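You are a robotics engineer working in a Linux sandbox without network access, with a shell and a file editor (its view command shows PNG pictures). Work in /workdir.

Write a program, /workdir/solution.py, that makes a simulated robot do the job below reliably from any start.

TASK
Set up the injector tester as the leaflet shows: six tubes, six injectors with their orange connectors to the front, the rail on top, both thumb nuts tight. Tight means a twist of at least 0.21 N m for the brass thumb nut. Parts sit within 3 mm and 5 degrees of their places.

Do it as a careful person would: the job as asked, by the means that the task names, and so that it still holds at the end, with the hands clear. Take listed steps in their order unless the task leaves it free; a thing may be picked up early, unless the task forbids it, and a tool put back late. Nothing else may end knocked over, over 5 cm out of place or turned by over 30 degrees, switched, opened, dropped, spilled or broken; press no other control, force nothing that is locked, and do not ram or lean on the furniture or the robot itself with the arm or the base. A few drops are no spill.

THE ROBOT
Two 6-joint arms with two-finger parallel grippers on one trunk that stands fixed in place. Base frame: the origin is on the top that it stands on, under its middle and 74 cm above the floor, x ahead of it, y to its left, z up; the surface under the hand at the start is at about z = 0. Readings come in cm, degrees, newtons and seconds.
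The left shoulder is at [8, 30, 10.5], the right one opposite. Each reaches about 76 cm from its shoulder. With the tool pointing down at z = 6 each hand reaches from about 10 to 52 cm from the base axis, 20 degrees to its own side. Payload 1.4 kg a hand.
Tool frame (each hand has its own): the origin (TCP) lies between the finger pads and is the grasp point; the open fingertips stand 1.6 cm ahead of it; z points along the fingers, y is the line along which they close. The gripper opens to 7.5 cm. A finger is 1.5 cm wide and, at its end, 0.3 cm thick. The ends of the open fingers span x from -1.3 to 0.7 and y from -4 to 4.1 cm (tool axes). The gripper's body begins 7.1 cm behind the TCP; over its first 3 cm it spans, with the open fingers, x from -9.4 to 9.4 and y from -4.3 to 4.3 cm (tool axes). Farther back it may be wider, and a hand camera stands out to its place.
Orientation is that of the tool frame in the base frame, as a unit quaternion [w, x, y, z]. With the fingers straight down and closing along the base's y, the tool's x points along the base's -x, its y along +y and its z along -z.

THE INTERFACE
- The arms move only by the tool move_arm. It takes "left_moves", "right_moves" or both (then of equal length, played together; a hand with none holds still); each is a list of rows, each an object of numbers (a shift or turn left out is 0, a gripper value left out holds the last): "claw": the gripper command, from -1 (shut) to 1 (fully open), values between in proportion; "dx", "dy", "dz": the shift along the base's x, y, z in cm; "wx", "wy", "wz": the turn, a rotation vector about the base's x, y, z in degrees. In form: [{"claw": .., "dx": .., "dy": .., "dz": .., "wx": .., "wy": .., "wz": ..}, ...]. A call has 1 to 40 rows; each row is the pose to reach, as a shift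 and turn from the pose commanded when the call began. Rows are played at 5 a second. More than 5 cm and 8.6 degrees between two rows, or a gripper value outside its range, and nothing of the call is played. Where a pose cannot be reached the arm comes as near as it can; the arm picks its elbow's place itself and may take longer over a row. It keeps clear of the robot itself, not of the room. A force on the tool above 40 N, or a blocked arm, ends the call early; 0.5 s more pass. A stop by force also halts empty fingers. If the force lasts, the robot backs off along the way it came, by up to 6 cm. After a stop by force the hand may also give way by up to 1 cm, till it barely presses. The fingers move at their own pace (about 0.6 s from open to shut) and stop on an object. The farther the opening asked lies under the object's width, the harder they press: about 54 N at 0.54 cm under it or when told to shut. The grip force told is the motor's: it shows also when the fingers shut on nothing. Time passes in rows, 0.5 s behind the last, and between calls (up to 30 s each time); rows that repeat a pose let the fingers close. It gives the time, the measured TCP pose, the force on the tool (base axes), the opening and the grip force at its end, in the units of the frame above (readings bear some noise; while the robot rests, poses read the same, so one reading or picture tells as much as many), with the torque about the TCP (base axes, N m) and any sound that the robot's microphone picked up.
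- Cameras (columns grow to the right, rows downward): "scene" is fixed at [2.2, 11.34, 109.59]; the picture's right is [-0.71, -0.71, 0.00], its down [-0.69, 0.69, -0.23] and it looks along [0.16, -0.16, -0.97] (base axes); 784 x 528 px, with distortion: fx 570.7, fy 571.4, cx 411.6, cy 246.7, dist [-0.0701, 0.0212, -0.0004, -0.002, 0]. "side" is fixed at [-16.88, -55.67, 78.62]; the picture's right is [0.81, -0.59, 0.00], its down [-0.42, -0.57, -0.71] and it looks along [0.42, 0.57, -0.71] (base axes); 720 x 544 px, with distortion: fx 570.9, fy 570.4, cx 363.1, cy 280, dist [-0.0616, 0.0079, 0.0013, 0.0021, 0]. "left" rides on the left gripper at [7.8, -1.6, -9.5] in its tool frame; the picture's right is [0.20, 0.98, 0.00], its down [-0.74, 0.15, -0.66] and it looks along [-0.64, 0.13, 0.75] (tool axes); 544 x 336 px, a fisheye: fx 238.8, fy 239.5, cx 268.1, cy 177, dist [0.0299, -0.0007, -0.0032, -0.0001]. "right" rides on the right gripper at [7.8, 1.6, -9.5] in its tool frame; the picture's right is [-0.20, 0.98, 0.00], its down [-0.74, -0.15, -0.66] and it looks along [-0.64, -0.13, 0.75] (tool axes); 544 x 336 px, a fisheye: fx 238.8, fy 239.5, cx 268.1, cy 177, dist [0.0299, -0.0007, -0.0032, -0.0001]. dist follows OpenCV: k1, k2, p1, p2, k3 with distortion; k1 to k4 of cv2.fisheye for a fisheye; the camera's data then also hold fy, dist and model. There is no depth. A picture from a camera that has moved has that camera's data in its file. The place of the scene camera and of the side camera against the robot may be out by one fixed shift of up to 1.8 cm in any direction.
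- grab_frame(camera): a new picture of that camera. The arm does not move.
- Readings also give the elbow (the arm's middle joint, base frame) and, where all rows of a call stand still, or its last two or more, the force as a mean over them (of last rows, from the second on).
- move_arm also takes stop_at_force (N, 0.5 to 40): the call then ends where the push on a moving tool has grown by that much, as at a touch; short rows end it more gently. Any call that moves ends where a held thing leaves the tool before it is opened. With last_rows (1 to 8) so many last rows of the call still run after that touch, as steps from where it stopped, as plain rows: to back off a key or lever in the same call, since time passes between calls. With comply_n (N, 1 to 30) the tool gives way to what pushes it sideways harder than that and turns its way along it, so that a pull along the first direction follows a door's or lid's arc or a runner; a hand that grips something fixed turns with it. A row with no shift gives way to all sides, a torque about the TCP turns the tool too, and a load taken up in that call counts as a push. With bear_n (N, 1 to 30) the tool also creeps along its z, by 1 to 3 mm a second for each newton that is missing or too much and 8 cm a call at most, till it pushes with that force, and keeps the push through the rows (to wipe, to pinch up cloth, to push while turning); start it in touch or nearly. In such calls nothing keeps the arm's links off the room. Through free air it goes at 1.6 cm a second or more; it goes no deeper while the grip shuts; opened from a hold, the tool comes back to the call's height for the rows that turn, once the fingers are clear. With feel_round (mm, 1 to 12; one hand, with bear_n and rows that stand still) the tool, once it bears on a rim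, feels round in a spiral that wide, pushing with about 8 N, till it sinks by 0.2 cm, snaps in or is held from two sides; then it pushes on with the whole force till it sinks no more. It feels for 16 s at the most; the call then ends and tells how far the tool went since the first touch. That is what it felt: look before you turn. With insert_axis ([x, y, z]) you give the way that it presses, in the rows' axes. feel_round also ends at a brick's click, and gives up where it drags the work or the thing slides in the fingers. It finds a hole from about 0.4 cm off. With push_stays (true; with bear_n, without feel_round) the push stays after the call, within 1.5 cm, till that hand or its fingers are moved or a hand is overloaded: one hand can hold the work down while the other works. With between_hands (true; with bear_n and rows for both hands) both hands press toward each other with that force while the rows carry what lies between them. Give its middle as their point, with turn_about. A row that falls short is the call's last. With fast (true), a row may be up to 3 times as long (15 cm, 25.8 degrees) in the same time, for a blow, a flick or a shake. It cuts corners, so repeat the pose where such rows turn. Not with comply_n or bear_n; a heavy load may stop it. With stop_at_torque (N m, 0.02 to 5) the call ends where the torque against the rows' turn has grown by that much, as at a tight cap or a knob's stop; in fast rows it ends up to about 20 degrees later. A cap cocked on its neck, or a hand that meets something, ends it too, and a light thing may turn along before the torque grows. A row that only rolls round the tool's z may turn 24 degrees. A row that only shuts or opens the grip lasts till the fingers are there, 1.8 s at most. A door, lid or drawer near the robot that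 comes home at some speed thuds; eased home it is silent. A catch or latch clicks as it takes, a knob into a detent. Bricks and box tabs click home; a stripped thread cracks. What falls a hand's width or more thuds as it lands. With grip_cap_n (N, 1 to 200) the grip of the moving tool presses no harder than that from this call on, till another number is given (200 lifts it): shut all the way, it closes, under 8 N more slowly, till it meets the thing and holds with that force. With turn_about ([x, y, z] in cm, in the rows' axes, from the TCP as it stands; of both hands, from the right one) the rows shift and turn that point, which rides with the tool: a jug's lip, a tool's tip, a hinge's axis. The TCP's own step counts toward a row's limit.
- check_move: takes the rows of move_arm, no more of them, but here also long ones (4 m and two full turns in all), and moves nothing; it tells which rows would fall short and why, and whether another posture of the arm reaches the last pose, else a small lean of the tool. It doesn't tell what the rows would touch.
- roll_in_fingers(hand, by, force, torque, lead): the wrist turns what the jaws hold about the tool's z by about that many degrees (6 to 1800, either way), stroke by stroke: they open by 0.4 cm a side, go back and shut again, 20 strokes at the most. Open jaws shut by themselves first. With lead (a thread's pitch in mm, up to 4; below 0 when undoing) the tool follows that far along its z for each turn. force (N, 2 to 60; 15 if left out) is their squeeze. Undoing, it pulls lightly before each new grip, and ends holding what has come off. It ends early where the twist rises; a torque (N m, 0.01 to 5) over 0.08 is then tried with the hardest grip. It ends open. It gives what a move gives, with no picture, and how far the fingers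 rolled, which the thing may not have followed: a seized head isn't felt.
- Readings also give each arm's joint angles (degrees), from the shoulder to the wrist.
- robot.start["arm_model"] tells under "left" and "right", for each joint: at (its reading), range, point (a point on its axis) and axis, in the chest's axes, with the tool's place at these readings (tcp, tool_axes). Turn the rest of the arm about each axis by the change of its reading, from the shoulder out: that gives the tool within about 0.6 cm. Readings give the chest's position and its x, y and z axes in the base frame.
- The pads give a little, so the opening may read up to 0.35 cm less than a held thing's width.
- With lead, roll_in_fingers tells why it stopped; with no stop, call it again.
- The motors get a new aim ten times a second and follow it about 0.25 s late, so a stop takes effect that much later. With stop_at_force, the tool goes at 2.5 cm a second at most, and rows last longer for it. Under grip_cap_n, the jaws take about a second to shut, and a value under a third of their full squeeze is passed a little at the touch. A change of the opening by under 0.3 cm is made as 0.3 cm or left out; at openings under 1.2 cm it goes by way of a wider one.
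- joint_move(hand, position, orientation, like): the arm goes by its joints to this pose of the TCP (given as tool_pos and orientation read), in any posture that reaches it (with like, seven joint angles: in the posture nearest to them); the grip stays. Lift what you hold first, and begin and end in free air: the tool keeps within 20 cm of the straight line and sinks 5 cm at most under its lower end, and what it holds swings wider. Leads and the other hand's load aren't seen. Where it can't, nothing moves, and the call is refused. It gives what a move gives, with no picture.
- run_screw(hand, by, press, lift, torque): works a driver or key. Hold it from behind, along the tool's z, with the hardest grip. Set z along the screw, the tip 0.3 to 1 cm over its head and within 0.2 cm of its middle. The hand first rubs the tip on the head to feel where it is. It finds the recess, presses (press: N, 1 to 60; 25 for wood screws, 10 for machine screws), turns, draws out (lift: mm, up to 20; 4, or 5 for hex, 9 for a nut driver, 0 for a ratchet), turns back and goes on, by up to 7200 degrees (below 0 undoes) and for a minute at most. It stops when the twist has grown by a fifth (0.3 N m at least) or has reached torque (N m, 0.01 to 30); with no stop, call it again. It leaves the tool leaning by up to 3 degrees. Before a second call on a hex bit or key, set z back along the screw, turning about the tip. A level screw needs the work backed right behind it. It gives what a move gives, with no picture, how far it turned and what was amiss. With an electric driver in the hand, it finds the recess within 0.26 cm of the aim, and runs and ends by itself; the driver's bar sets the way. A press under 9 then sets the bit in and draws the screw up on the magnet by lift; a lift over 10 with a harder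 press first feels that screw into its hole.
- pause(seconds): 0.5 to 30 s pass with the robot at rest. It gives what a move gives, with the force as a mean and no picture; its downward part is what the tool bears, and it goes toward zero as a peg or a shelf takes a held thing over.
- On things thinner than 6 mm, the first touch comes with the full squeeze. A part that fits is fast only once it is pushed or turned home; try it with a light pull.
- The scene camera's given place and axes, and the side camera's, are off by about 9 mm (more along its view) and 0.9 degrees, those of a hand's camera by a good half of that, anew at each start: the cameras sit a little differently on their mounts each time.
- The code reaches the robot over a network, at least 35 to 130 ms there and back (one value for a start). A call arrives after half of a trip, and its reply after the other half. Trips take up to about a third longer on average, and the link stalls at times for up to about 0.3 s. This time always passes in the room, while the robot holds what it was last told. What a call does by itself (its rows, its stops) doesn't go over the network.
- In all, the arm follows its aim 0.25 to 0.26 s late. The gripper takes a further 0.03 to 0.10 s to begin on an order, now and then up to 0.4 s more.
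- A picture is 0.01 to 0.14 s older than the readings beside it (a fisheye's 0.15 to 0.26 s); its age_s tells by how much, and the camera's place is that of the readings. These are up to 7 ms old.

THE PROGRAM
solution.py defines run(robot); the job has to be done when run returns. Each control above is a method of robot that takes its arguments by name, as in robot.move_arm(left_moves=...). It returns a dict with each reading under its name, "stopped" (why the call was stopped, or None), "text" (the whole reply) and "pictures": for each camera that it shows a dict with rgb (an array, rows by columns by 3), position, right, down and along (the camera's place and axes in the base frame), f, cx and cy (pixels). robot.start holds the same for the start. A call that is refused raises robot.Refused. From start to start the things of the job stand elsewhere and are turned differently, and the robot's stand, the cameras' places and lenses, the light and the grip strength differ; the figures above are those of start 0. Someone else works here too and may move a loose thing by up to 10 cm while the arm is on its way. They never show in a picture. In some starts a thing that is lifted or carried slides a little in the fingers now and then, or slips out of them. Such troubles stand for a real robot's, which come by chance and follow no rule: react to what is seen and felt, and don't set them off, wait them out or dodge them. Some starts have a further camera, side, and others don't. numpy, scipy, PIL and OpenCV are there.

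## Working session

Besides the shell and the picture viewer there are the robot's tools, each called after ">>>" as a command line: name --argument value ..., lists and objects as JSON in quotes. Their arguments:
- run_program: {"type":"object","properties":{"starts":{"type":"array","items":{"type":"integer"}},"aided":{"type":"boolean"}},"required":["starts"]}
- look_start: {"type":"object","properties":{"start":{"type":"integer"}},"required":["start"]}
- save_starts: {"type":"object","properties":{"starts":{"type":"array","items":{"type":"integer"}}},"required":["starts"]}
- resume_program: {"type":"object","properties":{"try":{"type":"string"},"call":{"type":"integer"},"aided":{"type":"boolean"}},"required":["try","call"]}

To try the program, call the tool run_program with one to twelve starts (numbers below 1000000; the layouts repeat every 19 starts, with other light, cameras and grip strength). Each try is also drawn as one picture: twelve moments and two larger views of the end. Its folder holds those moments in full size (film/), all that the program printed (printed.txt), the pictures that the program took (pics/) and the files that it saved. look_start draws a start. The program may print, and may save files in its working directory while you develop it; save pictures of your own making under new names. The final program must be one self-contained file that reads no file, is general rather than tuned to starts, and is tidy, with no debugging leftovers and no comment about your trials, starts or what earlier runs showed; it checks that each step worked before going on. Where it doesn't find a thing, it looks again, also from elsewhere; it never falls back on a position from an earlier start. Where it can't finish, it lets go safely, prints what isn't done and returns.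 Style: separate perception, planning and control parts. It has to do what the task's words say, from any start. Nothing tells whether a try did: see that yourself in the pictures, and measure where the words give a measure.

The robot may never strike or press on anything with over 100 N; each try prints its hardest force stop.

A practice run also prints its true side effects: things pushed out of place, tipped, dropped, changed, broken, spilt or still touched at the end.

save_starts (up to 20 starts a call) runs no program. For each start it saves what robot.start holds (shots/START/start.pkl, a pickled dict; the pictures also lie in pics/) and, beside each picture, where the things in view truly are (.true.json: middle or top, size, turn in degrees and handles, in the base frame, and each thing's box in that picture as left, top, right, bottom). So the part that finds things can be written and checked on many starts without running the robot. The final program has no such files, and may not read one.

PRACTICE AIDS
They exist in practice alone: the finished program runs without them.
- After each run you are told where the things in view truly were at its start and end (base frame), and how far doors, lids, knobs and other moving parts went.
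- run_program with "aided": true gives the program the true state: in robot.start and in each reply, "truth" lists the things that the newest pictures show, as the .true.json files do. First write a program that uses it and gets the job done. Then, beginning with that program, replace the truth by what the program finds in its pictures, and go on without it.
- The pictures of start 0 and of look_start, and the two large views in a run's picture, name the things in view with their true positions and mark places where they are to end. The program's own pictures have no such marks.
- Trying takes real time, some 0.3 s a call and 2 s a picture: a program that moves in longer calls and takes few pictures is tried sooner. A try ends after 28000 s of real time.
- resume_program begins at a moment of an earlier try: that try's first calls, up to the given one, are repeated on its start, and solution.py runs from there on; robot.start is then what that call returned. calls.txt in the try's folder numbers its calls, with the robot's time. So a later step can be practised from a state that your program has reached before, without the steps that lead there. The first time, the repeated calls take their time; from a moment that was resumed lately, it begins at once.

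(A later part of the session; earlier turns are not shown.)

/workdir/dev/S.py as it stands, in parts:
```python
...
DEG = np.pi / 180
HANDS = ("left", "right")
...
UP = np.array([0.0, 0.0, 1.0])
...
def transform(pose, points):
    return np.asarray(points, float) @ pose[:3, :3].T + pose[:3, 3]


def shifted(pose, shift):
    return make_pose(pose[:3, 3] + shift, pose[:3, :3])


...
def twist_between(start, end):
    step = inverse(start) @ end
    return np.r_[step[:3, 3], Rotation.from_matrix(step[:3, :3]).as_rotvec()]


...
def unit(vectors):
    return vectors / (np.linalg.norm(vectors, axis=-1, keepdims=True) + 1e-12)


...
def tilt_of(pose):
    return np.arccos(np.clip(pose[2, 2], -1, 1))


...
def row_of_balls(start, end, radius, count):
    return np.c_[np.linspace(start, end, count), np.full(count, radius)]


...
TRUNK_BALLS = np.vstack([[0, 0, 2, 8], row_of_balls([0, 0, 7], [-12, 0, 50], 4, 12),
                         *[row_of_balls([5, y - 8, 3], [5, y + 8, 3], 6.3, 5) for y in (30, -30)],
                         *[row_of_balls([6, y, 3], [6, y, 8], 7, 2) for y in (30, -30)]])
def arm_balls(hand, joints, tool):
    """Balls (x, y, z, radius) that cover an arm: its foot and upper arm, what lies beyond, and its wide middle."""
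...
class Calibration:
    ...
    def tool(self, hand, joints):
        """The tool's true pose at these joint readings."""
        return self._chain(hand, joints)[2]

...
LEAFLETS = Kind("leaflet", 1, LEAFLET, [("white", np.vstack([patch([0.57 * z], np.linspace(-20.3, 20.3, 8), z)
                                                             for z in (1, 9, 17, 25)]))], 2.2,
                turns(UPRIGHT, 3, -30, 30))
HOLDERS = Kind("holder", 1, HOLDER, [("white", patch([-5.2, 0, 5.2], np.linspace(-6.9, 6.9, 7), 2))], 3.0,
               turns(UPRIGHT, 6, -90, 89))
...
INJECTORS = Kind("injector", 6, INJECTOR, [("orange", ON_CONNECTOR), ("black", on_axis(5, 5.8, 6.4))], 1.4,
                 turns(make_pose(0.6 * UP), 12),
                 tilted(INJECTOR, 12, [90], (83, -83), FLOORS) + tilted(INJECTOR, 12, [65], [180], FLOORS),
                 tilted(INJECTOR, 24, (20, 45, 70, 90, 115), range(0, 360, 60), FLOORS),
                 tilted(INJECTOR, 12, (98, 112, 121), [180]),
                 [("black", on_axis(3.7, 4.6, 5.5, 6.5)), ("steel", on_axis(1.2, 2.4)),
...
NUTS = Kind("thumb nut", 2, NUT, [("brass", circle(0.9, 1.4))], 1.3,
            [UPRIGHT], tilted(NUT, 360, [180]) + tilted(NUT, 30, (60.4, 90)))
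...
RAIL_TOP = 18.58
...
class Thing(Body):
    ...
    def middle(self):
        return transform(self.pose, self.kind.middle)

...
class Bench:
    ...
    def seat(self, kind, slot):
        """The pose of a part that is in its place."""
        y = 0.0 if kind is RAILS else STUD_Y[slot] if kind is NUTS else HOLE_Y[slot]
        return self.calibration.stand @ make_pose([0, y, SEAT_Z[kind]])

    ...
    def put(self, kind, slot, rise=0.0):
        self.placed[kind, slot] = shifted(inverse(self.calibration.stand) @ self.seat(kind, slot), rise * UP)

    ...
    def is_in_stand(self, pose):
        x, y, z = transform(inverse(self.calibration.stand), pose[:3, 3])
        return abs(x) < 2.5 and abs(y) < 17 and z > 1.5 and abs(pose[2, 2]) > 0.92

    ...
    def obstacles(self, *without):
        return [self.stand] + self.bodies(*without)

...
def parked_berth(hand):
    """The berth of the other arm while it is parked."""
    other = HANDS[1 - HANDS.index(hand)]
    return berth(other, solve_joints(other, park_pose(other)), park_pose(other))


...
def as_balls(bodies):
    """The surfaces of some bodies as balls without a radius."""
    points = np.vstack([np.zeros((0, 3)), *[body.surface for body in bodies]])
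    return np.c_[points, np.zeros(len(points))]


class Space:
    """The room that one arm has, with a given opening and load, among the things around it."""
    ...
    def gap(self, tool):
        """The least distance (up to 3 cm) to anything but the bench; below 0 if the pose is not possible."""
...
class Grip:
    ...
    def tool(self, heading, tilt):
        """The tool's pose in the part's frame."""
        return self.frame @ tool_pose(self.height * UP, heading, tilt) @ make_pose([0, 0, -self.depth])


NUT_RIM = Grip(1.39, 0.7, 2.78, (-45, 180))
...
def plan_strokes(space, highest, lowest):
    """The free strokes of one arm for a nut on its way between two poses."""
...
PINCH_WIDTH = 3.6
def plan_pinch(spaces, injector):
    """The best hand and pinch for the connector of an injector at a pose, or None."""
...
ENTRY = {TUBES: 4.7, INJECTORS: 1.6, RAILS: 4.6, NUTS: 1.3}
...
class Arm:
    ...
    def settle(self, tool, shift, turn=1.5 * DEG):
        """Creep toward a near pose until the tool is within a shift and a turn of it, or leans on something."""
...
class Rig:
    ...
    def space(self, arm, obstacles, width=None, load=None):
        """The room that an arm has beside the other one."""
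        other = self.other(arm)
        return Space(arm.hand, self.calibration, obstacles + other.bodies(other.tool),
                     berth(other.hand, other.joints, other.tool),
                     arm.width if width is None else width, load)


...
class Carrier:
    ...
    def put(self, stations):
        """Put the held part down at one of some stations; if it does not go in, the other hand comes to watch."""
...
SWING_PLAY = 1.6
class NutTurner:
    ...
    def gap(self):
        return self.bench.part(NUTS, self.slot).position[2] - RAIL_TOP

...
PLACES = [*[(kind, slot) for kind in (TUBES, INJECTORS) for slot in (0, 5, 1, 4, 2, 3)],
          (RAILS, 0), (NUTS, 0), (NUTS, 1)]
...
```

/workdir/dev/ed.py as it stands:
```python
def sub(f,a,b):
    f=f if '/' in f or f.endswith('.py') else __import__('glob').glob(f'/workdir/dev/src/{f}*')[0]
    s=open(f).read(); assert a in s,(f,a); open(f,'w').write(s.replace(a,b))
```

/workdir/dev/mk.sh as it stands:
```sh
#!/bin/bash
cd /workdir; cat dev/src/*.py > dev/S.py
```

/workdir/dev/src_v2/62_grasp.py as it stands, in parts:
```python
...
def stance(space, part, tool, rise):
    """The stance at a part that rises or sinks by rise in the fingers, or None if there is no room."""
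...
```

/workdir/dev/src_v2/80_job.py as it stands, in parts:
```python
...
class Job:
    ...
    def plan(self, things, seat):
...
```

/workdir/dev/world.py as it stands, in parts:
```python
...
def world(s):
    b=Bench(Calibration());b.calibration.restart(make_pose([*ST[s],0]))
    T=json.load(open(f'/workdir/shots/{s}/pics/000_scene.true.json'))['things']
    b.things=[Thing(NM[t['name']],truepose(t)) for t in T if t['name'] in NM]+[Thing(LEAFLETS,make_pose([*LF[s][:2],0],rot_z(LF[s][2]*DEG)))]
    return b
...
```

```bash
cd /workdir/dev
python3 - <<'E'
from ed import sub
sub('25','''that cover an arm: those of its foot and upper arm, and those beyond."""''','''that cover an arm: its foot and upper arm, what lies beyond, and its wide middle."""''')
sub('25','''                       np.c_[transform(tool, on_hand[:, :3]), on_hand[:, 3]]]))
''','''                       np.c_[transform(tool, on_hand[:, :3]), on_hand[:, 3]]]),
            np.vstack([row_of_balls((shoulder + elbow) / 2, elbow, 5.5, 4), [*elbow, 7.5],
                       row_of_balls(elbow, knuckle, np.linspace(6.5, 4.8, 7), 7)]))
''')
sub('60','''    return np.vstack(arm_balls(hand, joints, tool)) + [0, 0, 0, 2.5]''','''    near, far, middle = arm_balls(hand, joints, tool)
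    return np.vstack([np.vstack([near, far]) + [0, 0, 0, 2.5], middle])''')
sub('60','''        self.balls = np.vstack([as_balls(obstacles), balls, TRUNK_BALLS])
''','''        things = as_balls(obstacles)
        self.balls, self.high_points = np.vstack([things, balls, TRUNK_BALLS]), things[things[:, 2] > 6, :3]
''')
sub('60','''        near, far = arm_balls(self.hand, joints, tool)
''','''        near, far, middle = arm_balls(self.hand, joints, tool)
        to_middle = cdist(middle[:, :3], self.high_points) - middle[:, 3:]
''')
sub('60','''        return min(to_links.min() - 0.5, to_hand.min(initial=3.0))''','''        return min(to_middle.min(initial=to_links.min()) - 0.5, to_hand.min(initial=3.0))''')
sub('70','''        for _ in range(4):
            miss = (tool[:3, 3] - self.tool[:3, 3]) * [1, 1, 0.6]
            near = np.linalg.norm(miss) < shift and np.linalg.norm(twist_between(self.tool, tool)[3:]) < turn
            if near or self.force @ unit(miss) < -13:
                break
''','''        least = np.inf
        for _ in range(4):
            miss = (tool[:3, 3] - self.tool[:3, 3]) * [1, 1, 0.6]
            least = min(least, distance := np.linalg.norm(miss))
            near = distance < shift and np.linalg.norm(twist_between(self.tool, tool)[3:]) < turn
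            if near or distance > least + 0.3 or self.force @ unit(miss) < -13:
                break
''')
sub('80','''            if np.linalg.norm((thing.pose @ plan.in_part)[:3, 3] - arm.tool[:3, 3]) < 0.15:
                break
            arm.settle(thing.pose @ plan.in_part, 0.12)
''','''            tool = thing.pose @ plan.in_part
            turned = np.linalg.norm(twist_between(stance.tool, tool)[3:]) > 5 * DEG
            cramped = turned and plan.origin.space(arm.hand, stance.width).gap(tool) < 0
            if cramped or np.linalg.norm(tool[:3, 3] - arm.tool[:3, 3]) < 0.15:
                break
            arm.settle(tool, 0.12)
''')
E
./mk.sh; grep -n "arm_balls" src/*.py *.py | grep -v "^S.py\|^R.py" | cut -c1-120; cat t_plan.py; cat world.py | head -50
```

```text
src/25_models.py:34:def arm_balls(hand, joints, tool):
src/60_space.py:17:    near, far, middle = arm_balls(hand, joints, tool)
src/60_space.py:73:        near, far, middle = arm_balls(self.hand, joints, tool)
src/75_eyes.py:32:            picture.cover(np.vstack(arm_balls(arm.hand, arm.joints, arm.tool)) * [1, 1, 1, 1.2])
chk.py:4:oth=np.vstack(arm_balls('left',lj,arm_chain('left',lj)[2]))
chk.py:6:    P,A,t=arm_chain(h,j);near,far=arm_balls(h,j,t);G=Body(gripper_shape(h,7.5),t);g=np.c_[G.surface,np.zeros(le
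t_det.py:9:    for h in HANDS: p.cover(np.vstack(arm_balls(h,joints(r,h),toolpose(r,h)))*[1,1,1,1.3])
t_fore.py:15:near,far=arm_balls('left',j,t)
from world import *
import sys
def ds(p):
    g=GRIPS[p.hold.kind].index(p.hold.grip);h,t=hd(p.in_part)
    return f"{p.hold.hand[0]}{'' if not g else 'g%d'%g}:{t}"+(f'h{h}' if p.hold.kind in(INJECTORS,RAILS) and h else '')+f'/{p.pick.cost:.0f}+{p.target.stance(p.hold).cost:.0f}'
def solve(b,k,slot,out,only=None):
    for leg in range(5):
        seat=Station(b,k,b.seat(k,slot),plays=(0.7,))
        things=only or b.occupants(k,seat.part.pose) or [t for t in b.loose(k) if b.is_in_stand(t.pose)] or b.loose(k)
        p=plan_transfer(b,things,[seat])
        if p is None: out.append(k.name[:3]+' NONE');b.things.remove(things[0]);break
        out.append(ds(p))
        if p.target is seat: b.things.remove(p.origin.thing);break
        p.origin.thing.pose=p.target.stance(p.hold).tool@inverse(p.in_part);out[-1]+='>(%d,%d,%d|%d)'%(*p.origin.thing.position,yaw_of(p.origin.thing.pose)/DEG)
    b.put(k,slot)
if __name__=='__main__':
  for s in map(int,sys.argv[1:]):
    b=world(s);out=[];t0=time.time()
    for k,slot in PLACES:
        if slot==0: out.append('|')
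        solve(b,k,slot,out)
    print(s,' '.join(out),f'{time.time()-t0:.0f}s',flush=True)
from util import *
NM={'measuring tube':TUBES,'fuel injector':INJECTORS,'red fuel rail':RAILS,'brass thumb nut':NUTS,'injector holder':HOLDERS}
ST={0:(32,0),1:(31.5,5),2:(32,-5),3:(31.5,6),4:(32,-4),5:(31,-5),6:(31.5,5),7:(31.5,5),8:(31,-4),9:(31.5,24.7),10:(31.5,-4.5),11:(31,-5.5),12:(31.5,4.5),13:(21.5,-4.2),14:(31.5,-25),15:(31.5,5),16:(31.5,-4.5),17:(31.5,-5),18:(26,28.9)}
LF={0:(57,4,7),1:(54,-4,-8),2:(59,-17,3),3:(55,-2,4),4:(57,-9,0),5:(53,2,0),6:(55,16,-7),7:(57,17,1),8:(57,-12,0),9:(57,16,-3),10:(58,-9,-2),11:(59,-5,-2),12:(53,-8,-2),13:(44,-9,-4),14:(53,-30,5),15:(55,10,-4),16:(55,-8,-1),17:(57,-11,5),18:(49,18,2)}
def truepose(t):
    k=NM[t['name']];c=t['centre'];p=make_pose([c[0],c[1],t['foot_top_z'][0]],rot_z((t['yaw']+90)*DEG))
    return p@make_pose([.75,0,0]) if k is INJECTORS else p
def world(s):
    b=Bench(Calibration());b.calibration.restart(make_pose([*ST[s],0]))
    T=json.load(open(f'/workdir/shots/{s}/pics/000_scene.true.json'))['things']
    b.things=[Thing(NM[t['name']],truepose(t)) for t in T if t['name'] in NM]+[Thing(LEAFLETS,make_pose([*LF[s][:2],0],rot_z(LF[s][2]*DEG)))]
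    return b
def hd(tool):
    y=tool[:3,1];az=np.arctan2(-y[0],y[1]);return round(az/DEG),round(np.arctan2(tool[:3,2]@[np.cos(az),np.sin(az),0],-tool[2,2])/DEG)
```

```bash
cd /workdir/dev; python3 - <<'E'
from ed import sub
sub('75','np.vstack(arm_balls(arm.hand, arm.joints, arm.tool)) *','np.vstack(arm_balls(arm.hand, arm.joints, arm.tool)[:2]) *')
E
./mk.sh; (python3 t_plan.py 0 1 2 3 4 5 6 7 8 > o1 &  python3 t_plan.py 9 10 11 12 13 14 15 16 17 18 > o2; wait); cat o1 o2 | awk '{n=gsub(/>/,">"); print $1, "regrasps",n, (/NONE/?"NONE":""), $NF}' | tr '\n' ';'; echo; cat o1 o2 | awk -F'|' '{print $1 $4 "|" $5}' | cut -c1-150
```

```text
0 regrasps 0  17s;1 regrasps 0  15s;2 regrasps 0  13s;3 regrasps 0  20s;4 regrasps 0  13s;5 regrasps 0  16s;6 regrasps 0  16s;7 regrasps 0  14s;8 regrasps 0  13s;9 regrasps 0  20s;10 regrasps 0  12s;11 regrasps 0  14s;12 regrasps 0  14s;13 regrasps 0  17s;14 regrasps 1  17s;15 regrasps 0  12s;16 regrasps 0  14s;17 regrasps 0  14s;18 regrasps 0  11s;
0  l:30h-50/1+2 | l:30/1+2 r:23/1+3 17s
1  l:30h-70/1+2 | l:30/1+2 r:30/1+2 15s
2  r:30h70/2+2 | l:30/1+2 r:23/2+3 13s
3  l:30h-60/1+2 | l:30/2+2 r:23/1+3 20s
4  r:30h-130/1+2 | l:30/1+2 r:22/1+3 13s
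5  r:30h70/2+2 | l:30/2+2 r:23/1+3 16s
6  l:30h-60/1+2 | l:30/1+2 r:30/1+2 16s
7  l:30h-60/2+2 | l:30/1+2 r:30/1+2 14s
8  r:30h-120/2+2 | l:30/1+2 r:22/1+3 13s
9  l:30h-40/1+2 | l:30/1+2 l:23/1+3 20s
10  r:30h60/1+2 | l:30/1+2 r:23/1+3 12s
11  l:37h120/1+1 | l:30/1+2 r:23/1+3 14s
12  l:30h-70/2+2 | l:30/1+2 r:30/1+2 14s
13  l:30h110/1+2 | l:22/1+3 r:30/1+3 17s
14  r:0h90/1+1>(17,-48,0|-180) r:30h-160/1+2 
15  l:30h120/2+2 | l:30/1+2 r:30/2+2 12s
16  r:30h50/1+2 | l:30/1+2 r:23/1+3 14s
17  l:38h-90/1+3 | l:30/1+2 r:22/1+3 14s
18  l:37h30/3+3 | l:30/1+2 l:22/1+3 11s
```

```bash
cd /workdir; cat dev/src/85_nuts.py dev/src/87_square.py
```

```text
# ======================================================================================
# Control: turning the nuts
# ======================================================================================

PITCH = 0.125
TIGHT = 0.21
FIRM = 0.44
SWING_PLAY = 1.6


class NutTurner:
    """Turns the nut on one stud, stroke by stroke."""

    def __init__(self, scout, slot):
        self.scout, self.bench, self.eyes, self.slot = scout, scout.bench, scout.eyes, slot
        rig, top = scout.rig, self.bench.seat(NUTS, slot)
        self.width = NUT_RIM.width + SWING_PLAY
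        spaces = [Space(hand, rig.calibration, self.bench.obstacles((NUTS, slot)), parked_berth(hand), self.width)
                  for hand in HANDS]
        strokes = [stroke for space in spaces
                   for stroke in plan_strokes(space, top, shifted(top, (RAIL_TOP - top[2, 3]) * UP))]
        if not strokes:
            raise Trouble("no hand can turn the nut")
        self.stroke = max(strokes, key=lambda stroke: stroke.merit)
        self.arm = rig.arms[self.stroke.hand]
        note('stroke', slot, self.stroke.hand, self.stroke.tilt / DEG, self.stroke.headings[[0, -1]] / DEG)  #D

    @property
    def tools(self):
        return self.stroke.tools(self.bench.part(NUTS, self.slot).pose)

    @property
    def index(self):
        """Which of the stroke's poses the tool is nearest to."""
        return int(np.argmax([tool[:3, 1] @ self.arm.tool[:3, 1] for tool in self.tools]))

    @property
    def gap(self):
        return self.bench.part(NUTS, self.slot).position[2] - RAIL_TOP

    def swing_to(self, index):
        """Lead the open fingers round the nut."""
        steps = np.linspace(self.index, index, int(abs(index - self.index) / 1.5) + 2)
        self.arm.move([self.tools[k] for k in steps[1:].round().astype(int)])

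    def measure(self):
        """Find how high the nut sits. Returns whether it was seen."""
        sight, nut = self.eyes.look(self.arm), self.bench.part(NUTS, self.slot)
        match = self.eyes.locate(sight, nut, spread(np.array([0.02, 0.02, 0.2]), 0.2), (NUTS, self.slot))
        note('nut', match.quality, match.pose[2, 3], tr(' nut', nut.position), tr('rail', nut.position))  #D
        if match.quality > 0.35:
            self.bench.put(NUTS, self.slot, max(match.pose[2, 3], RAIL_TOP) - SEAT_Z[NUTS])
        if match.quality < 0.5: overlay('nut', sight.picture, self.bench.obstacles(), sight.screens)  #D
        return match.quality > 0.35

    def arrive(self):
        """Bring the open fingers round the nut. Returns whether it is seen or felt there."""
        middle = self.tools[len(self.tools) // 2]
        self.scout.park(self.scout.rig.other(self.arm))
        self.scout.travel(self.arm, shifted(middle, 3 * UP))
        self.arm.open(self.width)
        seen = self.measure()
        self.arm.move_to(self.tools[len(self.tools) // 2])
        if seen or self.measure():
            return True
        felt = self.shut()
        self.arm.open(self.width)
        return felt

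    def shut(self):
        self.arm.open(0)
        return NUT_RIM.is_felt(self.arm.width)

    def leave(self):
        self.swing_to(len(self.tools) // 2)
        self.measure()
        self.arm.move_to(shifted(self.arm.tool, 3 * UP))

    @contextlib.contextmanager
    def gripping(self):
        """Take the nut at the start of the stroke, and let go of it afterwards."""
        self.swing_to(0)
        self.arm.settle(self.tools[0], 0.18)
        try:
            if not self.shut():
                raise Trouble("the fingers missed the nut")
            yield
        finally:
            self.arm.open(self.width)

    def run_down(self):
        """Turn the nut down until it nearly touches the rail."""
        lead, press = PITCH * self.stroke.angle / (2 * np.pi), 0.1
        while (count := min(5, int((self.gap - 0.08) / lead))) > 0:
            before = self.gap
            for _ in range(count):
                sink = (press if before > 0.55 else lead / 2) * UP
                with self.gripping():
                    stopped = self.arm.follow([shifted(tool, -sink) for tool in self.tools[2::2]], stop_at_torque=0.3)
                    note('turn', self.arm.twist, self.arm.force, stopped or '')  #D
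                if stopped:
                    break
            self.measure()
            if stopped and self.gap < 0.25:
                return
            if before - self.gap < 0.3 * count * lead:
                press += 0.1
                if press > 0.55:
                    raise Trouble("the nut does not run down its thread")

    def idle_twist(self):
        """What the joints' friction adds to the twist, felt on a part of the stroke with open fingers."""
        twists = []
        self.swing_to(0)
        for tool in self.tools[2:11:2]:
            self.arm.move([tool])
            twists.append(self.arm.twist)
        return np.mean(twists[1:])

    def tighten(self):
        """Turn the nut in short steps until it resists firmly right after a new grip.

        Late in a stroke the strain in the wrist adds to the twist, so only the first steps count as proof.
        Weak fingers slip before the twist is firm; so less will do each time that it is well over tight.
        """
        idle, wanted = self.idle_twist(), FIRM
        for _ in range(14):
            twists = [0.0]
            with self.gripping():
                for tool in self.tools[2::2]:
                    self.arm.move([tool])
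                    twists.append(self.arm.twist - idle)
                    if sorted(twists)[-2] > FIRM:
                        break
            proved = sorted(twists[:5])[-2]
            note('twists', idle, np.array(twists), tr(' nut', self.arm.tool[:3, 3]))  #D
            if proved > 1.3 * TIGHT:
                if proved > wanted:
                    return
                wanted -= 0.03
        raise Trouble("the nut does not get tight")


# ======================================================================================
# Control: squaring the connectors
# ======================================================================================

CONNECTOR_WIDTH = 1.4


def looks_square(eyes, arm, slot):
    """Whether a hand's camera shows that a placed injector has its connector straight to the front."""
    sight, injector = eyes.look(arm), eyes.bench.part(INJECTORS, slot)
    match = eyes.locate(sight, injector, spread(0.05, np.array([0.5, 0.5, 10])), (INJECTORS, slot))
    note('SPIN', slot, tw(injector.pose, match.pose)[5], match.quality, 'true', (tr('injector', injector.position + [-.7, 0, 3.4]) or [0, 0])[1] + 90)  #D
    return match.quality > 0.5 and abs(twist_between(injector.pose, match.pose)[5]) < 1.8 * DEG


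def square_connector(scout, slot):
    """An injector may turn under the rail. If it has, pinch its connector: the flat pads set it straight."""
    rig, bench = scout.rig, scout.bench
    spaces = [Space(hand, rig.calibration, bench.obstacles((INJECTORS, slot)), parked_berth(hand), PINCH_WIDTH)
              for hand in HANDS]
    if not (plan := plan_pinch(spaces, bench.seat(INJECTORS, slot))):
        if scout.inspect([(INJECTORS, slot)]):
            print(f"Not done: injector {slot + 1} seems turned, and no hand reaches its connector.")
        return
    arm, pinch = rig.arms[plan[0]], plan[1]
    scout.park(rig.other(arm))
    scout.travel(arm, bench.seat(INJECTORS, slot) @ pinch @ PINCH_BACK)
    arm.open(PINCH_WIDTH)
    for _ in range(3):
        if looks_square(scout.eyes, arm, slot):
            return
        tool = bench.seat(INJECTORS, slot) @ pinch
        arm.move_to(tool)
        arm.settle(tool, 0.07)
        arm.open(0)
        felt = abs(arm.width - CONNECTOR_WIDTH) < 0.15
        note('SHUT', arm.width, arm.force, tw(tool, arm.tool), tilt_of(pinch) / DEG)  #D
        arm.open(PINCH_WIDTH)
        arm.move_to(tool @ PINCH_BACK)
    if not felt:
        raise Trouble("a connector does not come square")
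```

```bash
cd /workdir/dev; grep -h "PLAN red\|PLAN fuel rail\|PLAN rail" ../runs/0{18_start14,21_start33,22_start52,24_start71,25_start90}/notes.txt | cut -c1-170; cat > t_stroke.py <<'E'
from world import *
import sys
for s in range(19):
    b=world(s);b.things=[t for t in b.things if t.kind in(HOLDERS,LEAFLETS)]
    for k,slot in PLACES: b.put(k,slot)
    out=[]
    for slot in (0,1):
        top=b.seat(NUTS,slot)
        sp=[Space(h,b.calibration,b.obstacles((NUTS,slot)),parked_berth(h),NUT_RIM.width+SWING_PLAY) for h in HANDS]
        st=max([x for q in sp for x in plan_strokes(q,top,shifted(top,(RAIL_TOP-top[2,3])*UP))],key=lambda x:x.merit)
        out.append(f'{st.hand[0]}{st.tilt/DEG:.0f}/{st.angle/DEG:.0f}')
    for slot in range(6):
        sp=[Space(h,b.calibration,b.obstacles((INJECTORS,slot)),parked_berth(h),PINCH_WIDTH) for h in HANDS]
        p=plan_pinch(sp,b.seat(INJECTORS,slot));out.append(p and f'{p[0][0]}{180-tilt_of(p[1])/DEG:.0f}' or 'NONE')
    print(s,*out,end=' ; ')
E
python3 t_stroke.py
```

```text
[407] == PLAN rail right grip 0 15.25 [ 43.15 -20.77   0.09  -8.77   0.08] -> [15.42 -8.98  0.    0.    0.  ] [ 0.  0. -1.]
[434] == PLAN rail right grip 0 4.35 [15.44 -8.81  0.31 -0.47  0.32] -> [ 31.37 -25.03  16.    -0.16   0.  ] [ 0.47  0.16 -0.87]
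[414] == PLAN rail right grip 0 15.24 [ 43.11 -20.79   0.08  -9.11   0.1 ] -> [15.44 -8.92  0.    0.    0.  ] [ 0.  0. -1.]
[465] == PLAN rail right grip 0 4.35 [15.47 -8.65  0.05  1.52  0.15] -> [ 31.36 -24.99  16.    -0.12   0.  ] [ 0.47  0.18 -0.87]
[693] == PLAN rail right grip 0 15.29 [ 43.07 -20.78   0.08  -8.8    0.06] -> [15.22 -9.    0.    0.    0.  ] [ 0. -0. -1.]
[718] == PLAN rail right grip 1 32.32 [ 43.33 -20.42  -0.05  -8.82   0.11] -> [15.22 -9.    0.    0.    0.  ] [ 0.  0. -1.]
[759] == PLAN rail right grip 0 19.35 [15.35 -8.95  0.05  0.01  0.16] -> [ 31.22 -24.99  16.     0.02   0.  ] [ 0.47  0.17 -0.87]
[416] == PLAN rail right grip 0 15.23 [ 43.11 -20.76  -0.03  -8.91   0.11] -> [15.45 -8.96  0.    0.    0.  ] [ 0.  0. -1.]
[458] == PLAN rail right grip 0 4.34 [15.51 -9.04  0.08 -0.32  0.06] -> [ 31.35 -25.03  16.    -0.13   0.  ] [ 0.47  0.17 -0.87]
[516] == PLAN rail right grip 0 17.00 [ 43.16 -20.77   0.08  -8.77   0.03] -> [29.34  7.06  0.   60.    0.  ] [ 0.  0. -1.]
[559] == PLAN rail right grip 0 15.25 [ 43.29 -20.44   0.02  -8.55   0.08] -> [15.36 -8.96  0.    0.    0.  ] [ 0. -0. -1.]
[597] == PLAN rail right grip 0 4.35 [15.42 -8.67  0.12 -0.32  0.08] -> [ 31.38 -24.94  16.     0.07   0.  ] [ 0.47  0.17 -0.87]
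0 l36/124 r36/124 l75 l75 l75 r75 r75 r75 ; 1 l30/116 r36/124 r75 l75 l75 l75 r75 r75 ; 2 l30/120 r30/116 l75 l75 r75 r75 r75 l75 ; 3 l30/116 r30/120 l67 l75 l75 l75 r75 r75 ; 4 l36/128 r36/124 l75 l75 r75 r75 r75 l75 ; 5 l36/124 r30/116 l75 l75 r75 r75 r75 r67 ; 6 l30/116 r36/124 r75 l75 l75 l75 r75 r75 ; 7 l30/116 r36/124 r75 l75 l75 l75 r75 r75 ; 8 l30/120 r30/116 l75 l75 r75 r75 r75 l75 ; 9 l30/116 l30/120 l60 l52 l60 l60 l67 l75 ; 10 l30/120 r36/124 l75 l75 r75 r75 r75 l75 ; 11 l30/120 r30/116 l75 l75 r75 r75 r75 r67 ; 12 l36/124 r30/120 r75 l75 l75 l75 r75 r75 ; 13 l30/112 r30/88 l60 r52 l45 r60 r60 r52 ; 14 r36/124 r36/124 r75 r67 r60 r60 r52 r60 ; 15 l30/116 r36/124 r75 l75 l75 l75 r75 r75 ; 16 l30/120 r36/124 l75 l75 r75 r75 r75 l75 ; 17 l36/124 r30/116 l75 l75 r75 r75 r75 l75 ; 18 l30/112 l36/120 l60 NONE NONE l45 l67 l75 ; 
```

```bash
cd /workdir/dev; cat mk.sh; head -8 util.py | cut -c1-150; cp S.py /tmp/S_new.py; cat src_v6/*.py > S.py; python3 t_plan.py 14 | cut -c1-400; python3 t_stroke.py | tr ';' '\n' | tail -6; ./mk.sh
```

```text
#!/bin/bash
cd /workdir; cat dev/src/*.py > dev/S.py
from S import *
import pickle,json,glob,time
np.set_printoptions(suppress=True,linewidth=170,precision=3)
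def joints(r,h): return np.array(r[h+'_joint angles'])[[0,1,3,4,5,6]]*DEG
def toolpose(r,h):
    o=r[h+'_orientation']; return make_pose(r[h+'_tool_pos'],Rotation.from_quat(o[1:]+o[:1]).as_matrix())
def draw(pic,outs,sc=3,edges=True,gamma=1.0):
    a=(255*np.clip(pic.raw,0,1)**gamma).astype(np.uint8)[:,:,::-1]
14 | r:38/1+2 r:38/1+2 r:23/1+2 r:22/1+2 r:22/1+2 r:30/2+2 | r:45h10/1+3 r:60/2+3 r:15/1+2 r:15/2+2 r:15/2+2 r:15/1+2 | r:0h90/1+1>(17,-48,0|-180) r:30h-160/1+2 | r:30/1+2 r:23/1+3 17s
 14 r36/124 r36/124 r75 r67 r60 r60 r52 r60 
 15 l30/116 r36/124 r75 l75 l75 l75 r75 r75 
 16 l30/120 r36/124 l75 l75 r75 r75 r75 l75 
 17 l36/124 r30/116 l75 l75 r75 r75 r75 l75 
 18 l30/112 l36/120 l60 NONE NONE l45 l67 l75 
 
```

```bash
cd /workdir; grep -n "TROUBLE\|PLAN\|DROPPED\|gripped\|lowered\|SIDE" runs/025_start93/notes.txt | grep -v "CARRY" | awk -F'[][]' '$2<1300' | cut -d: -f2- | cut -c1-165
```

```text
[42] == PLAN tube right grip 0 4.86 [21.89 10.56  0.    0.26  0.08] -> [31.42  6.63  2.   -0.1   0.  ] [-0.21  0.57 -0.79]
[53] gripped 2.93 [-2.6 -2.6  0.5] 56.9
[60] DROPPED tube 6.38 [([28.5, 19.4, 1.5], 97.0, 90), ([25.9, 25.8, 1.5], 169.0, 90), ([37.3, 31.2, 1.5], -42.0, 90)]
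[60] TROUBLE injected drop []
[164] == PLAN tube right grip 0 5.36 [22.84 26.82  0.11  0.27  0.08] -> [31.29  6.66  2.   -0.08  0.  ] [ 0.45  0.54 -0.71]
[177] gripped 2.93 [-1.8 -4.3  0.5] 57.1
[199] lowered 0 [ 0.01 -0.04  0.   -0.09 -0.   -0.09] ([31.5, 6.5, 7.0], -105.0, 0, [2.0, 12.0])
[202] == PLAN tube left grip 0 4.85 [49.58 33.76  0.   -0.39  0.07] -> [ 31.26 -16.35   2.    -0.08   0.  ] [ 0.21  0.57 -0.79]
[212] gripped 2.87 [ 1.3 -0.2  2.1] 57.2
[234] lowered 0 [-0.02 -0.06  0.05  0.08  0.05  0.05] ([31.5, -16.5, 7.0], -154.0, 1, [2.0, 12.0])
[237] == PLAN tube left grip 0 4.90 [16.28 31.17  0.21 -0.16  0.24] -> [31.27  2.05  2.   -0.08  0.  ] [ 0.2   0.17 -0.97]
[244] gripped 2.93 [ 0.6 -1.4 -0.6] 56.9
[265] lowered 0 [-0.06 -0.01 -0.    0.37  0.19  0.02] ([31.5, 2.0, 7.0], 145.0, 0, [2.0, 12.0])
[268] == PLAN tube left grip 2 15.97 [24.59 21.2   1.2  79.67 88.26] -> [ 31.26 -11.75   2.    -0.08   0.  ] [-0.11 -0.57 -0.81]
[277] gripped 2.87 [2.3 1.6 0.6] 57.0
[297] lowered 0 [ 0.09 -0.02  4.52  0.3   0.76 -0.18] ([31.6, -12.1, 11.5], 7.0, 2, [6.5, 16.6])
[338] lowered 1 [-0.19 -0.01  0.45 -0.24  2.57 -0.18] ([31.5, -11.9, 7.4], 6.0, 2, [2.4, 12.5])
[341] == PLAN tube left grip 3 25.19 [33.7  27.7   1.41 47.75 90.29] -> [31.24 -2.55  2.   -0.04  0.  ] [-0.23 -0.47 -0.85]
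[352] gripped 2.90 [-3.9 -1.   0. ] 57.1
[371] lowered 0 [-0.13 -0.04  4.36 -0.1  -0.46 -0.64] ([31.5, -2.7, 11.4], -98.0, 1, [6.4, 16.4])
[395] lowered 1 [-0.13 -0.02  0.77  0.05 -0.31 -0.34] ([31.5, -2.7, 7.8], -98.0, 1, [2.8, 12.8])
[424] lowered 2 [-0.27  0.    0.76 -0.13 -0.15 -0.45] ([31.5, -2.7, 7.8], -98.0, 1, [2.8, 12.8])
[454] lowered 3 [-0.29 -0.16  0.76 -0.31  0.53 -0.22] ([31.5, -2.7, 7.8], -97.0, 1, [2.8, 12.8])
[484] lowered 4 [-0.05 -0.11  0.76 -0.31  0.5   0.32] ([31.5, -2.7, 7.8], -97.0, 0, [2.8, 12.8])
[506] lowered 5 [ 0.09  0.04  4.48 -0.07 -0.16 -0.25] ([31.6, -2.7, 11.5], -97.0, 1, [6.5, 16.5])
[529] lowered 0 [-0.02 -0.04 -0.02 -0.01  0.56 -0.04] ([37.3, 31.1, 1.5], -42.0, 90, [-0.6, 3.6])
[531] TROUBLE the tube does not go in []
[540] == PLAN tube left grip 3 25.39 [23.21 19.08  1.34  6.66 90.34] -> [31.24 -2.55  2.   -0.04  0.  ] [-0.5  -0.06 -0.86]
[550] gripped 2.87 [-3.   1.4  0.4] 57.3
[564] lowered 0 [-0.08 -0.07  4.37 -0.19 -0.73 -0.42] ([31.5, -2.7, 11.4], 113.0, 1, [6.4, 16.4])
[580] lowered 1 [-0.06 -0.06  4.41 -0.12 -0.04 -0.52] ([31.5, -2.7, 11.4], 112.0, 0, [6.4, 16.4])
[600] lowered 2 [-0.13 -0.06  4.48  0.06  0.08 -0.49] ([31.6, -2.7, 11.5], 112.0, 0, [6.5, 16.5])
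[625] lowered 3 [-0.15 -0.27  0.67 -0.82  0.39 -0.09] ([31.5, -2.7, 7.7], 113.0, 1, [2.7, 12.7])
[654] lowered 4 [ 0.01 -0.14  0.7  -0.41 -0.01  0.13] ([31.5, -2.7, 7.7], 113.0, 1, [2.7, 12.8])
[679] lowered 5 [-0.08  0.08  0.71  0.08 -0.04 -0.07] ([31.5, -2.7, 7.7], 112.0, 1, [2.7, 12.8])
[700] lowered 0 [-0.2  -0.02 -0.21 -0.17  0.26 -0.22] ([28.3, 19.4, 1.5], 97.0, 90, [-0.3, 3.3])
[702] TROUBLE the tube does not go in []
[718] == PLAN tube left grip 1 23.79 [22.96 18.91  1.63  6.27 90.56] -> [31.22 -2.58  2.   -0.06  0.  ] [-0.5  -0.06 -0.86]
[730] gripped 2.87 [0.4 0.1 0.5] 56.8
[745] lowered 0 [-0.13 -0.06  4.35 -0.38 -0.53 -0.55] ([31.5, -2.7, 11.4], 113.0, 1, [6.4, 16.4])
[768] lowered 1 [-0.17 -0.12  0.91 -0.15 -0.79 -0.26] ([31.5, -2.7, 8.0], 113.0, 2, [3.0, 13.1])
[783] lowered 2 [-0.13 -0.06  4.43 -0.16 -0.52 -0.8 ] ([31.6, -2.7, 11.5], 113.0, 1, [6.4, 16.5])
[802] lowered 3 [-0.11 -0.22  4.36 -0.33 -0.26 -0.46] ([31.5, -2.7, 11.4], 113.0, 1, [6.4, 16.4])
[829] lowered 4 [ 0.23 -0.14  1.08 -0.75 -0.81 -0.26] ([31.5, -2.7, 8.0], 113.0, 1, [3.0, 13.1])
[849] lowered 5 [-0.17  0.04  3.74  0.29  1.04 -0.36] ([31.5, -2.8, 10.8], 113.0, 1, [5.7, 15.8])
[871] lowered 0 [-0.12  0.1  -0.34 -0.25  0.44 -0.2 ] ([28.0, 19.4, 1.5], 97.0, 90, [-0.3, 3.3])
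[873] TROUBLE the tube does not go in []
[882] == PLAN tube left grip 1 29.46 [22.72 18.91  1.51  6.6  90.  ] -> [31.22 -2.58  2.   -0.07  0.  ] [-0.5  -0.06 -0.87]
[892] gripped 2.87 [-0.6  1.1 -0.2] 56.2
[906] lowered 0 [-0.02 -0.09  4.45 -0.65 -0.56 -0.3 ] ([31.6, -2.7, 11.5], 113.0, 1, [6.5, 16.5])
[928] lowered 1 [ 0.13 -0.    4.65 -0.1   0.12 -0.27] ([31.8, -2.6, 11.7], 113.0, 0, [6.7, 16.7])
[947] lowered 2 [-0.19 -0.06  4.63 -0.31  0.4  -0.26] ([31.9, -2.7, 11.7], 113.0, 0, [6.7, 16.7])
[966] lowered 3 [-0.23 -0.17  4.36 -0.46  0.77 -0.71] ([31.5, -2.6, 11.4], 112.0, 1, [6.4, 16.4])
[987] lowered 4 [ 0.02 -0.07  1.05 -0.05 -0.29 -0.24] ([31.5, -2.7, 8.1], 112.0, 1, [3.1, 13.1])
[1006] lowered 5 [-0.07  0.1   4.39  0.46 -0.58 -0.76] ([31.5, -2.7, 11.4], 112.0, 1, [6.4, 16.5])
[1026] lowered 0 [-0.14  0.04 -0.02 -0.11  0.25  0.01] ([28.0, 19.4, 1.5], 96.0, 90, [-0.3, 3.3])
[1028] TROUBLE the tube does not go in []
[1037] == PLAN tube left grip 3 30.64 [22.76 18.89  1.36  6.45 89.39] -> [31.2  -2.58  2.   -0.09  0.  ] [-0.47 -0.2  -0.86]
[1044] gripped 2.90 [-0.2  0.1  0.6] 57.2
[1059] lowered 0 [-0.04 -0.01  4.42 -0.39 -0.67 -0.43] ([31.5, -2.6, 11.5], 122.0, 1, [6.4, 16.5])
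[1080] lowered 1 [-0.07 -0.07  4.41 -0.31 -0.15 -0.31] ([31.6, -2.7, 11.4], 123.0, 1, [6.4, 16.5])
[1100] lowered 2 [-0.13 -0.04  4.49 -0.18 -0.43 -0.4 ] ([31.6, -2.7, 11.5], 123.0, 1, [6.5, 16.6])
[1112] lowered 3 [-0.05 -0.14  4.51 -0.81 -0.21 -0.1 ] ([31.6, -2.6, 11.5], 123.0, 1, [6.5, 16.6])
[1139] lowered 4 [-0.01 -0.12  0.59 -0.44  0.04  0.14] ([31.5, -2.7, 7.6], 123.0, 1, [2.6, 12.7])
[1163] lowered 5 [-0.21  0.09  3.87  0.24  1.43 -0.13] ([31.5, -2.7, 10.9], 123.0, 1, [5.8, 15.9])
[1186] lowered 0 [-0.28  0.01 -0.11  0.19  0.32 -0.29] ([27.9, 19.3, 1.6], 97.0, 89, [-0.5, 3.7])
[1188] TROUBLE the tube does not go in []
[1204] == PLAN tube left grip 0 34.71 [22.52 19.29  1.51  6.43 90.01] -> [20.69 26.8   1.51 60.   90.  ] [-0.13 -0.01 -0.99]
[1217] gripped 2.93 [-1.8  1.2 -0.1] 57.3
[1234] lowered 0 [-0.15  0.01 -0.11  0.14  0.25  0.12] ([23.4, 30.8, 1.5], 150.0, 90, [-0.1, 3.1])
[1241] == PLAN tube left grip 2 17.81 [21.38 26.29  1.5  60.37 89.97] -> [31.18 -2.6   2.   -0.09  0.  ] [-0.3  -0.53 -0.79]
[1249] gripped 2.87 [-0.1 -0.3  0. ] 57.0
[1274] lowered 0 [-0.06 -0.08  0.02  0.01 -0.3  -0.49] ([31.5, -2.7, 7.0], 132.0, 1, [2.0, 12.0])
[1277] == PLAN tube left grip 3 31.39 [33.47 27.76  1.52 47.64 91.26] -> [15.19 -8.82  0.    0.    0.  ] [-0.24 -0.49 -0.84]
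[1288] gripped 2.90 [ 0.9  0.4 -0.9] 57.1
```

```bash
cd /workdir/dev; grep -n "^[A-Z_]* = " src/20_solid.py | cut -c1-150; python3 - <<'E'
from ed import sub
sub('64','''        self.entry = ENTRY[kind] if bench.is_in_stand(pose) else 1.8
''','''        self.entry, self.floor = (ENTRY[kind], LOWEST_TCP_IN_STAND) if bench.is_in_stand(pose) else (1.8, 0.0)
''')
sub('64','''HOVER = 0.8
''','''HOVER = 0.8
LOWEST_TCP_IN_STAND = 9.0
''')
sub('64','''        if tool[2, 2] > -0.3 - 0.15 * spare or abs(tool[2, 1]) > 0.5 - 0.1 * spare:''','''        if tool[2, 2] > -0.3 - 0.15 * spare or abs(tool[2, 1]) > 0.5 - 0.1 * spare or tool[2, 3] < self.floor:''')
E
./mk.sh; cd ..; grep -n "TROUBLE\|PLAN\|DROPPED\|gripped\|lowered\|SIDE\|see rail" runs/025_start93/notes.txt | grep -v "CARRY" | awk -F'[][]' '$2>1560 && $2<1800' | cut -d: -f2- | cut -c1-150
```

```text
6:GLARE = {"red": 0.2}
[1572] lowered 0 [ 0.01 -0.02  0.02  1.54  0.   -1.16] ([31.6, -8.0, 13.8], 0.0, 1, [10.4, 17.2])
[1579] == PLAN injector right grip 0 5.32 [31.15 -7.2  10.42 90.06  0.05] -> [31.17 -7.21 10.4  -0.11  0.  ] [ 0.07  0.38 -0.92]
[1583]   see rail 1 0.91 151 0.54 [ 0.15 -0.21 -0.02  0.06 -0.03  0.22]
[1589] gripped 1.77 [2.4 0.9 1.1] 57.3
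[1605] lowered 0 [ 0.01 -0.04  0.02  0.   -0.4  -0.06] ([30.7, -7.3, 13.8], -89.0, 1, [10.4, 17.2])
[1621] == PLAN rail left grip 0 6.46 [39.83 -4.8   0.13 -2.97  0.1 ] -> [31.17 -4.91 16.   -0.12  0.  ] [-0.03 -0.61 -0.79]
[1627]   see rail 1 0.87 123 0.74 [ 0.01  0.57 -0.04 -0.19  0.03  0.25]
[1629]   see rail 1 0.86 72 0.65 [-0.02 -0.01 -0.02  0.18 -0.01 -0.26]
[1631]   see rail 1 0.87 70 0.64 [-0.01 -0.03 -0.01 -0.08  0.01 -0.07]
[1632] gripped 2.52 [ 2.  -1.4  0.3] 57.0
[1634] TROUBLE the fingers missed the rail []
[1642]   see rail 0 0.88 280 1.00 [ 0.1  -0.32 -0.13 -0.05 -0.07  0.17]
[1642]   see rail 0 0.98 173 1.00 [-0.1  -0.06  0.1   0.07  0.05  0.11]
[1642] == PLAN rail left grip 0 6.46 [39.81 -4.65  0.03 -2.76  0.03] -> [31.17 -4.91 16.   -0.14  0.  ] [-0.03 -0.61 -0.79]
[1648]   see rail 2 0.88 123 0.74 [ 0.05  0.23  0.01 -0.11  0.01  0.07]
[1650]   see rail 2 0.84 73 0.65 [-0.05 -0.01 -0.04  0.19  0.   -0.3 ]
[1653]   see rail 2 0.83 70 0.64 [ 0.01 -0.03  0.02 -0.09 -0.02 -0.12]
[1654] gripped 2.52 [ 4.6 -2.   1.1] 56.7
[1656] TROUBLE the fingers missed the rail []
[1664]   see rail 0 0.90 280 1.00 [ 0.04 -0.25 -0.07  0.19 -0.08  0.49]
[1664]   see rail 0 0.93 173 1.00 [-0.02  0.02  0.1  -0.18  0.07 -0.3 ]
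[1664] == PLAN rail right grip 0 7.61 [39.86 -4.71 -0.05 -2.63  0.22] -> [31.16 -4.9  16.   -0.14  0.  ] [ 0.03  0.61 -0.79]
[1668]   see rail 2 0.89 119 0.72 [ 0.    0.01  0.02 -0.12  0.09 -0.31]
[1670]   see rail 2 0.88 72 0.66 [-0.01  0.01  0.02 -0.11 -0.01  0.06]
[1671] gripped 2.52 [3.4 1.1 1.5] 57.3
[1673] TROUBLE the fingers missed the rail []
[1682]   see rail 0 0.93 276 0.99 [-0.03 -0.09 -0.04  0.19 -0.07  0.2 ]
[1682]   see rail 0 0.45 178 1.00 [-0.05  0.17  0.07 -0.14  0.08 -0.17]
[1686]   see rail 0 0.91 280 1.00 [ 0.11  0.06 -0.15  0.04 -0.03 -0.01]
[1686]   see rail 0 0.94 173 1.00 [-0.08  0.12  0.1  -0.23  0.07 -0.26]
[1686] == PLAN rail left grip 0 12.46 [39.87 -4.78 -0.07 -2.66  0.31] -> [31.15 -4.9  16.   -0.15  0.  ] [-0.03 -0.6  -0.8 ]
[1692]   see rail 2 0.85 124 0.75 [-0.03  0.09 -0.01 -0.41  0.09 -0.19]
[1694]   see rail 2 0.82 76 0.66 [-0.05 -0.02  0.03  0.17 -0.02 -0.16]
[1697]   see rail 2 0.84 70 0.64 [ 0.02 -0.    0.01 -0.06  0.03  0.02]
[1698] gripped 2.52 [ 2.1 -1.6  0.2] 57.4
[1700] TROUBLE the fingers missed the rail []
[1708]   see rail 0 0.93 276 1.00 [ 0.05 -0.07  0.01  0.06 -0.13  0.08]
[1708]   see rail 0 0.94 173 1.00 [-0.03  0.07  0.11 -0.04  0.1  -0.1 ]
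[1708] == PLAN rail right grip 1 9.75 [39.85 -4.65  0.02 -3.    0.06] -> [31.15 -4.9  16.   -0.15  0.  ] [ 0.03  0.5  -0.87]
[1712]   see rail 2 0.88 119 0.72 [-0.   -0.15  0.   -0.    0.02  0.06]
[1714]   see rail 2 0.90 68 0.65 [ 0.06  0.08  0.04 -0.06 -0.02 -0.01]
[1716]   see rail 2 0.85 68 0.65 [-0.    0.   -0.04  0.02  0.02 -0.28]
[1717] gripped 2.58 [ 1.4 -0.2  1.1] 56.7
[1750] lowered 0 [ 0.04  0.19  0.09  1.04 -0.63  1.01] ([31.5, -5.0, 18.1], -90.0, 1, [16.0, 20.1])
[1759] == PLAN thumb nut left grip 0 4.71 [46.78  6.39  0.02  1.52  0.  ] -> [31.19 10.3  19.3  -0.16  0.  ] [ 0.37  0.33 -0.87]
[1769] gripped 2.73 [-3.3  3.1 -0.6] 56.4
[1776] DROPPED thumb nut 6.85 []
[1776] TROUBLE injected drop []
[1785] == PLAN thumb nut left grip 0 4.67 [46.73  6.71  0.   -3.39  0.  ] -> [31.19 10.29 19.3  -0.16  0.  ] [ 0.3  -0.4  -0.87]
[1792] gripped 2.73 [-3.3  1.4 -0.1] 57.0
[1799] DROPPED thumb nut 7.44 []
[1799] TROUBLE injected drop []
```

```bash
cd /workdir; grep -n "^RAIL" -A5 dev/src/2*.py | cut -c1-170 | head -20; for r in runs/021* runs/024* runs/025*; do echo -n "$(basename $r | sed s/_start/:/) "; grep -A12 "PLAN rail" $r/notes.txt | grep gripped | awk '{printf "%s,",$3}'; echo -n " "; done; echo; grep -n "TROUBLE\|PLAN\|DROPPED\|gripped\|lowered\|SIDE" runs/025_start83/notes.txt | grep -v "CARRY" | awk -F'[][]' '($2>430 && $2<700) || ($2>1040 && $2<1110)' | cut -d: -f2- | cut -c1-150
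```

```text
dev/src/26_things.py:29:RAIL = (block(1.27, 16.74, 0.03, 2.54, "red", 0.35), drum(0.7, 2.54, 3.1), drum(0.55, 3.1, 3.6, "brass", sides=12),
dev/src/26_things.py-30-        drum(0.57, 3.6, 4.1, "brass", top_radius=0.3, sides=12),
dev/src/26_things.py-31-        *[Ring([0, y, 2.54], 0.42, "shade", count=16) for y in STUD_Y])
dev/src/26_things.py-32-NUT = (drum(0.89, 0, 0.88, "brass"), drum(1.39, 0.88, 1.75, "brass"), drum(1.39, 1.75, 1.9, "brass", top_radius=1.22),
dev/src/26_things.py-33-       Ring([0, 0, 1.87], 0.4, "shade", count=12))
dev/src/26_things.py-34-HOLDER = (block(5.75, 7.5, 0, 2.2, "white"),)
021:22 1.33, 021:24 1.35, 021:28 1.32, 021:30 1.33, 021:31 1.32, 021:32 1.30,1.30, 021:33 1.32,1.32, 021:34 1.33, 021:35 1.33, 021:36 2.52,1.33,1.30, 021:37 1.32, 021:57 1.33, 024:58 1.32, 024:59 1.31, 024:60  024:61 1.31, 024:62 1.34, 024:63 1.35, 024:66 1.32, 024:69 1.29, 024:70 1.29, 024:71 1.33,1.29, 024:73 1.33, 024:75 1.33, 025:76 1.32,1.33, 025:77 1.31, 025:78 1.35,1.30, 025:79 1.35, 025:80 1.33,1.30, 025:83 1.33,1.33, 025:84 1.32,1.32, 025:85 1.33,1.29, 025:87  025:90 1.32,1.32,1.32, 025:91 1.33, 025:93 2.52,2.52,2.52,2.52,2.58, 
[434] lowered 0 [-0.01  0.08  0.01  0.63  0.05  0.61] ([30.7, 7.3, 13.8], -89.0, 0, [10.4, 17.2])
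[437] == PLAN injector right grip 0 5.08 [ 29.42 -29.55   0.6  -12.76   0.02] -> [31.44  2.79 10.4  -0.22  0.  ] [ 0.37 -0.08 -0.92]
[440] TROUBLE something is not where it was []
[464] == PLAN injector right grip 2 49.10 [ 32.53 -25.44   3.27 -65.09  90.12] -> [31.42  2.79 10.4  89.77  0.  ] [ 0.5   0.11 -0.86]
[471] gripped 1.77 [-0.8 -0.9  3.8] 50.0
[492] lowered 0 [-0.   -0.03  0.56  0.34  0.19 -0.09] ([31.6, 1.9, 14.3], 1.0, 1, [10.9, 17.8])
[515] lowered 1 [ 0.02 -0.04  0.56  0.5   0.76 -0.26] ([31.6, 2.0, 14.4], 1.0, 1, [10.9, 17.8])
[536] lowered 2 [-0.04  0.06  0.65  0.55  0.27  0.26] ([31.7, 1.9, 14.4], 1.0, 1, [11.0, 17.8])
[556] lowered 3 [-0.03  0.07  0.58  0.84  0.75 -0.13] ([31.5, 2.2, 14.4], 1.0, 1, [10.9, 17.8])
[585] lowered 4 [-0.1  -0.03  0.58  0.41  0.7  -0.21] ([31.4, 1.8, 14.4], 1.0, 1, [10.9, 17.8])
[607] lowered 5 [0.01 0.13 0.58 0.37 0.34 0.25] ([31.4, 1.9, 14.4], 1.0, 0, [10.9, 17.8])
[626] lowered 0 [ 0.04  0.03 -0.19  0.56 -0.09  0.32] ([29.5, -26.0, 3.1], -64.0, 91, [2.0, 4.2])
[628] TROUBLE the injector does not go in []
[644] == PLAN injector right grip 4 49.29 [ 32.86 -25.33   3.29 -64.97  90.54] -> [31.43  2.83 10.4  89.78  0.  ] [ 0.47  0.2  -0.86]
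[654] gripped 1.77 [-1.3 -1.4  2.9] 50.3
[675] lowered 0 [-0.07 -0.08  0.31  0.46 -0.17 -0.05] ([31.6, 1.9, 14.1], 1.0, 0, [10.7, 17.5])
[685] == PLAN injector right grip 1 11.43 [31.45  2.89 10.42 94.91  0.03] -> [31.44  2.83 10.4  -0.22  0.  ] [-0.26  0.55 -0.79]
[696] gripped 1.25 [-1.4 -1.6  0.7] 50.0
[1048] lowered 0 [ 0.03  0.05  0.16 -1.2   0.32 -0.03] ([35.0, 41.4, 10.9], -131.0, 1, [10.0, 11.9])
[1055] == PLAN thumb nut left grip 1 17.98 [24.06 36.88  1.61 43.23 96.28] -> [31.48 20.33 19.3  -0.21  0.  ] [-0.51  0.33 -0.79]
[1062] gripped 2.68 [-0.9  0.1  0.6] 50.0
[1086] lowered 0 [ 0.07 -0.02  0.28 -0.87  0.41  0.15] ([35.0, 41.4, 10.9], -131.0, 1, [10.0, 11.9])
[1088] TROUBLE the left arm stopped: the arm fell short []
[1097] == PLAN thumb nut left grip 1 24.94 [ 23.64  35.95   1.4  -46.49  90.01] -> [31.47 20.33 19.3  -0.21  0.  ] [-0.45  0.26 -0.85]
[1106] gripped 2.68 [1.3 0.3 1. ] 49.8
```

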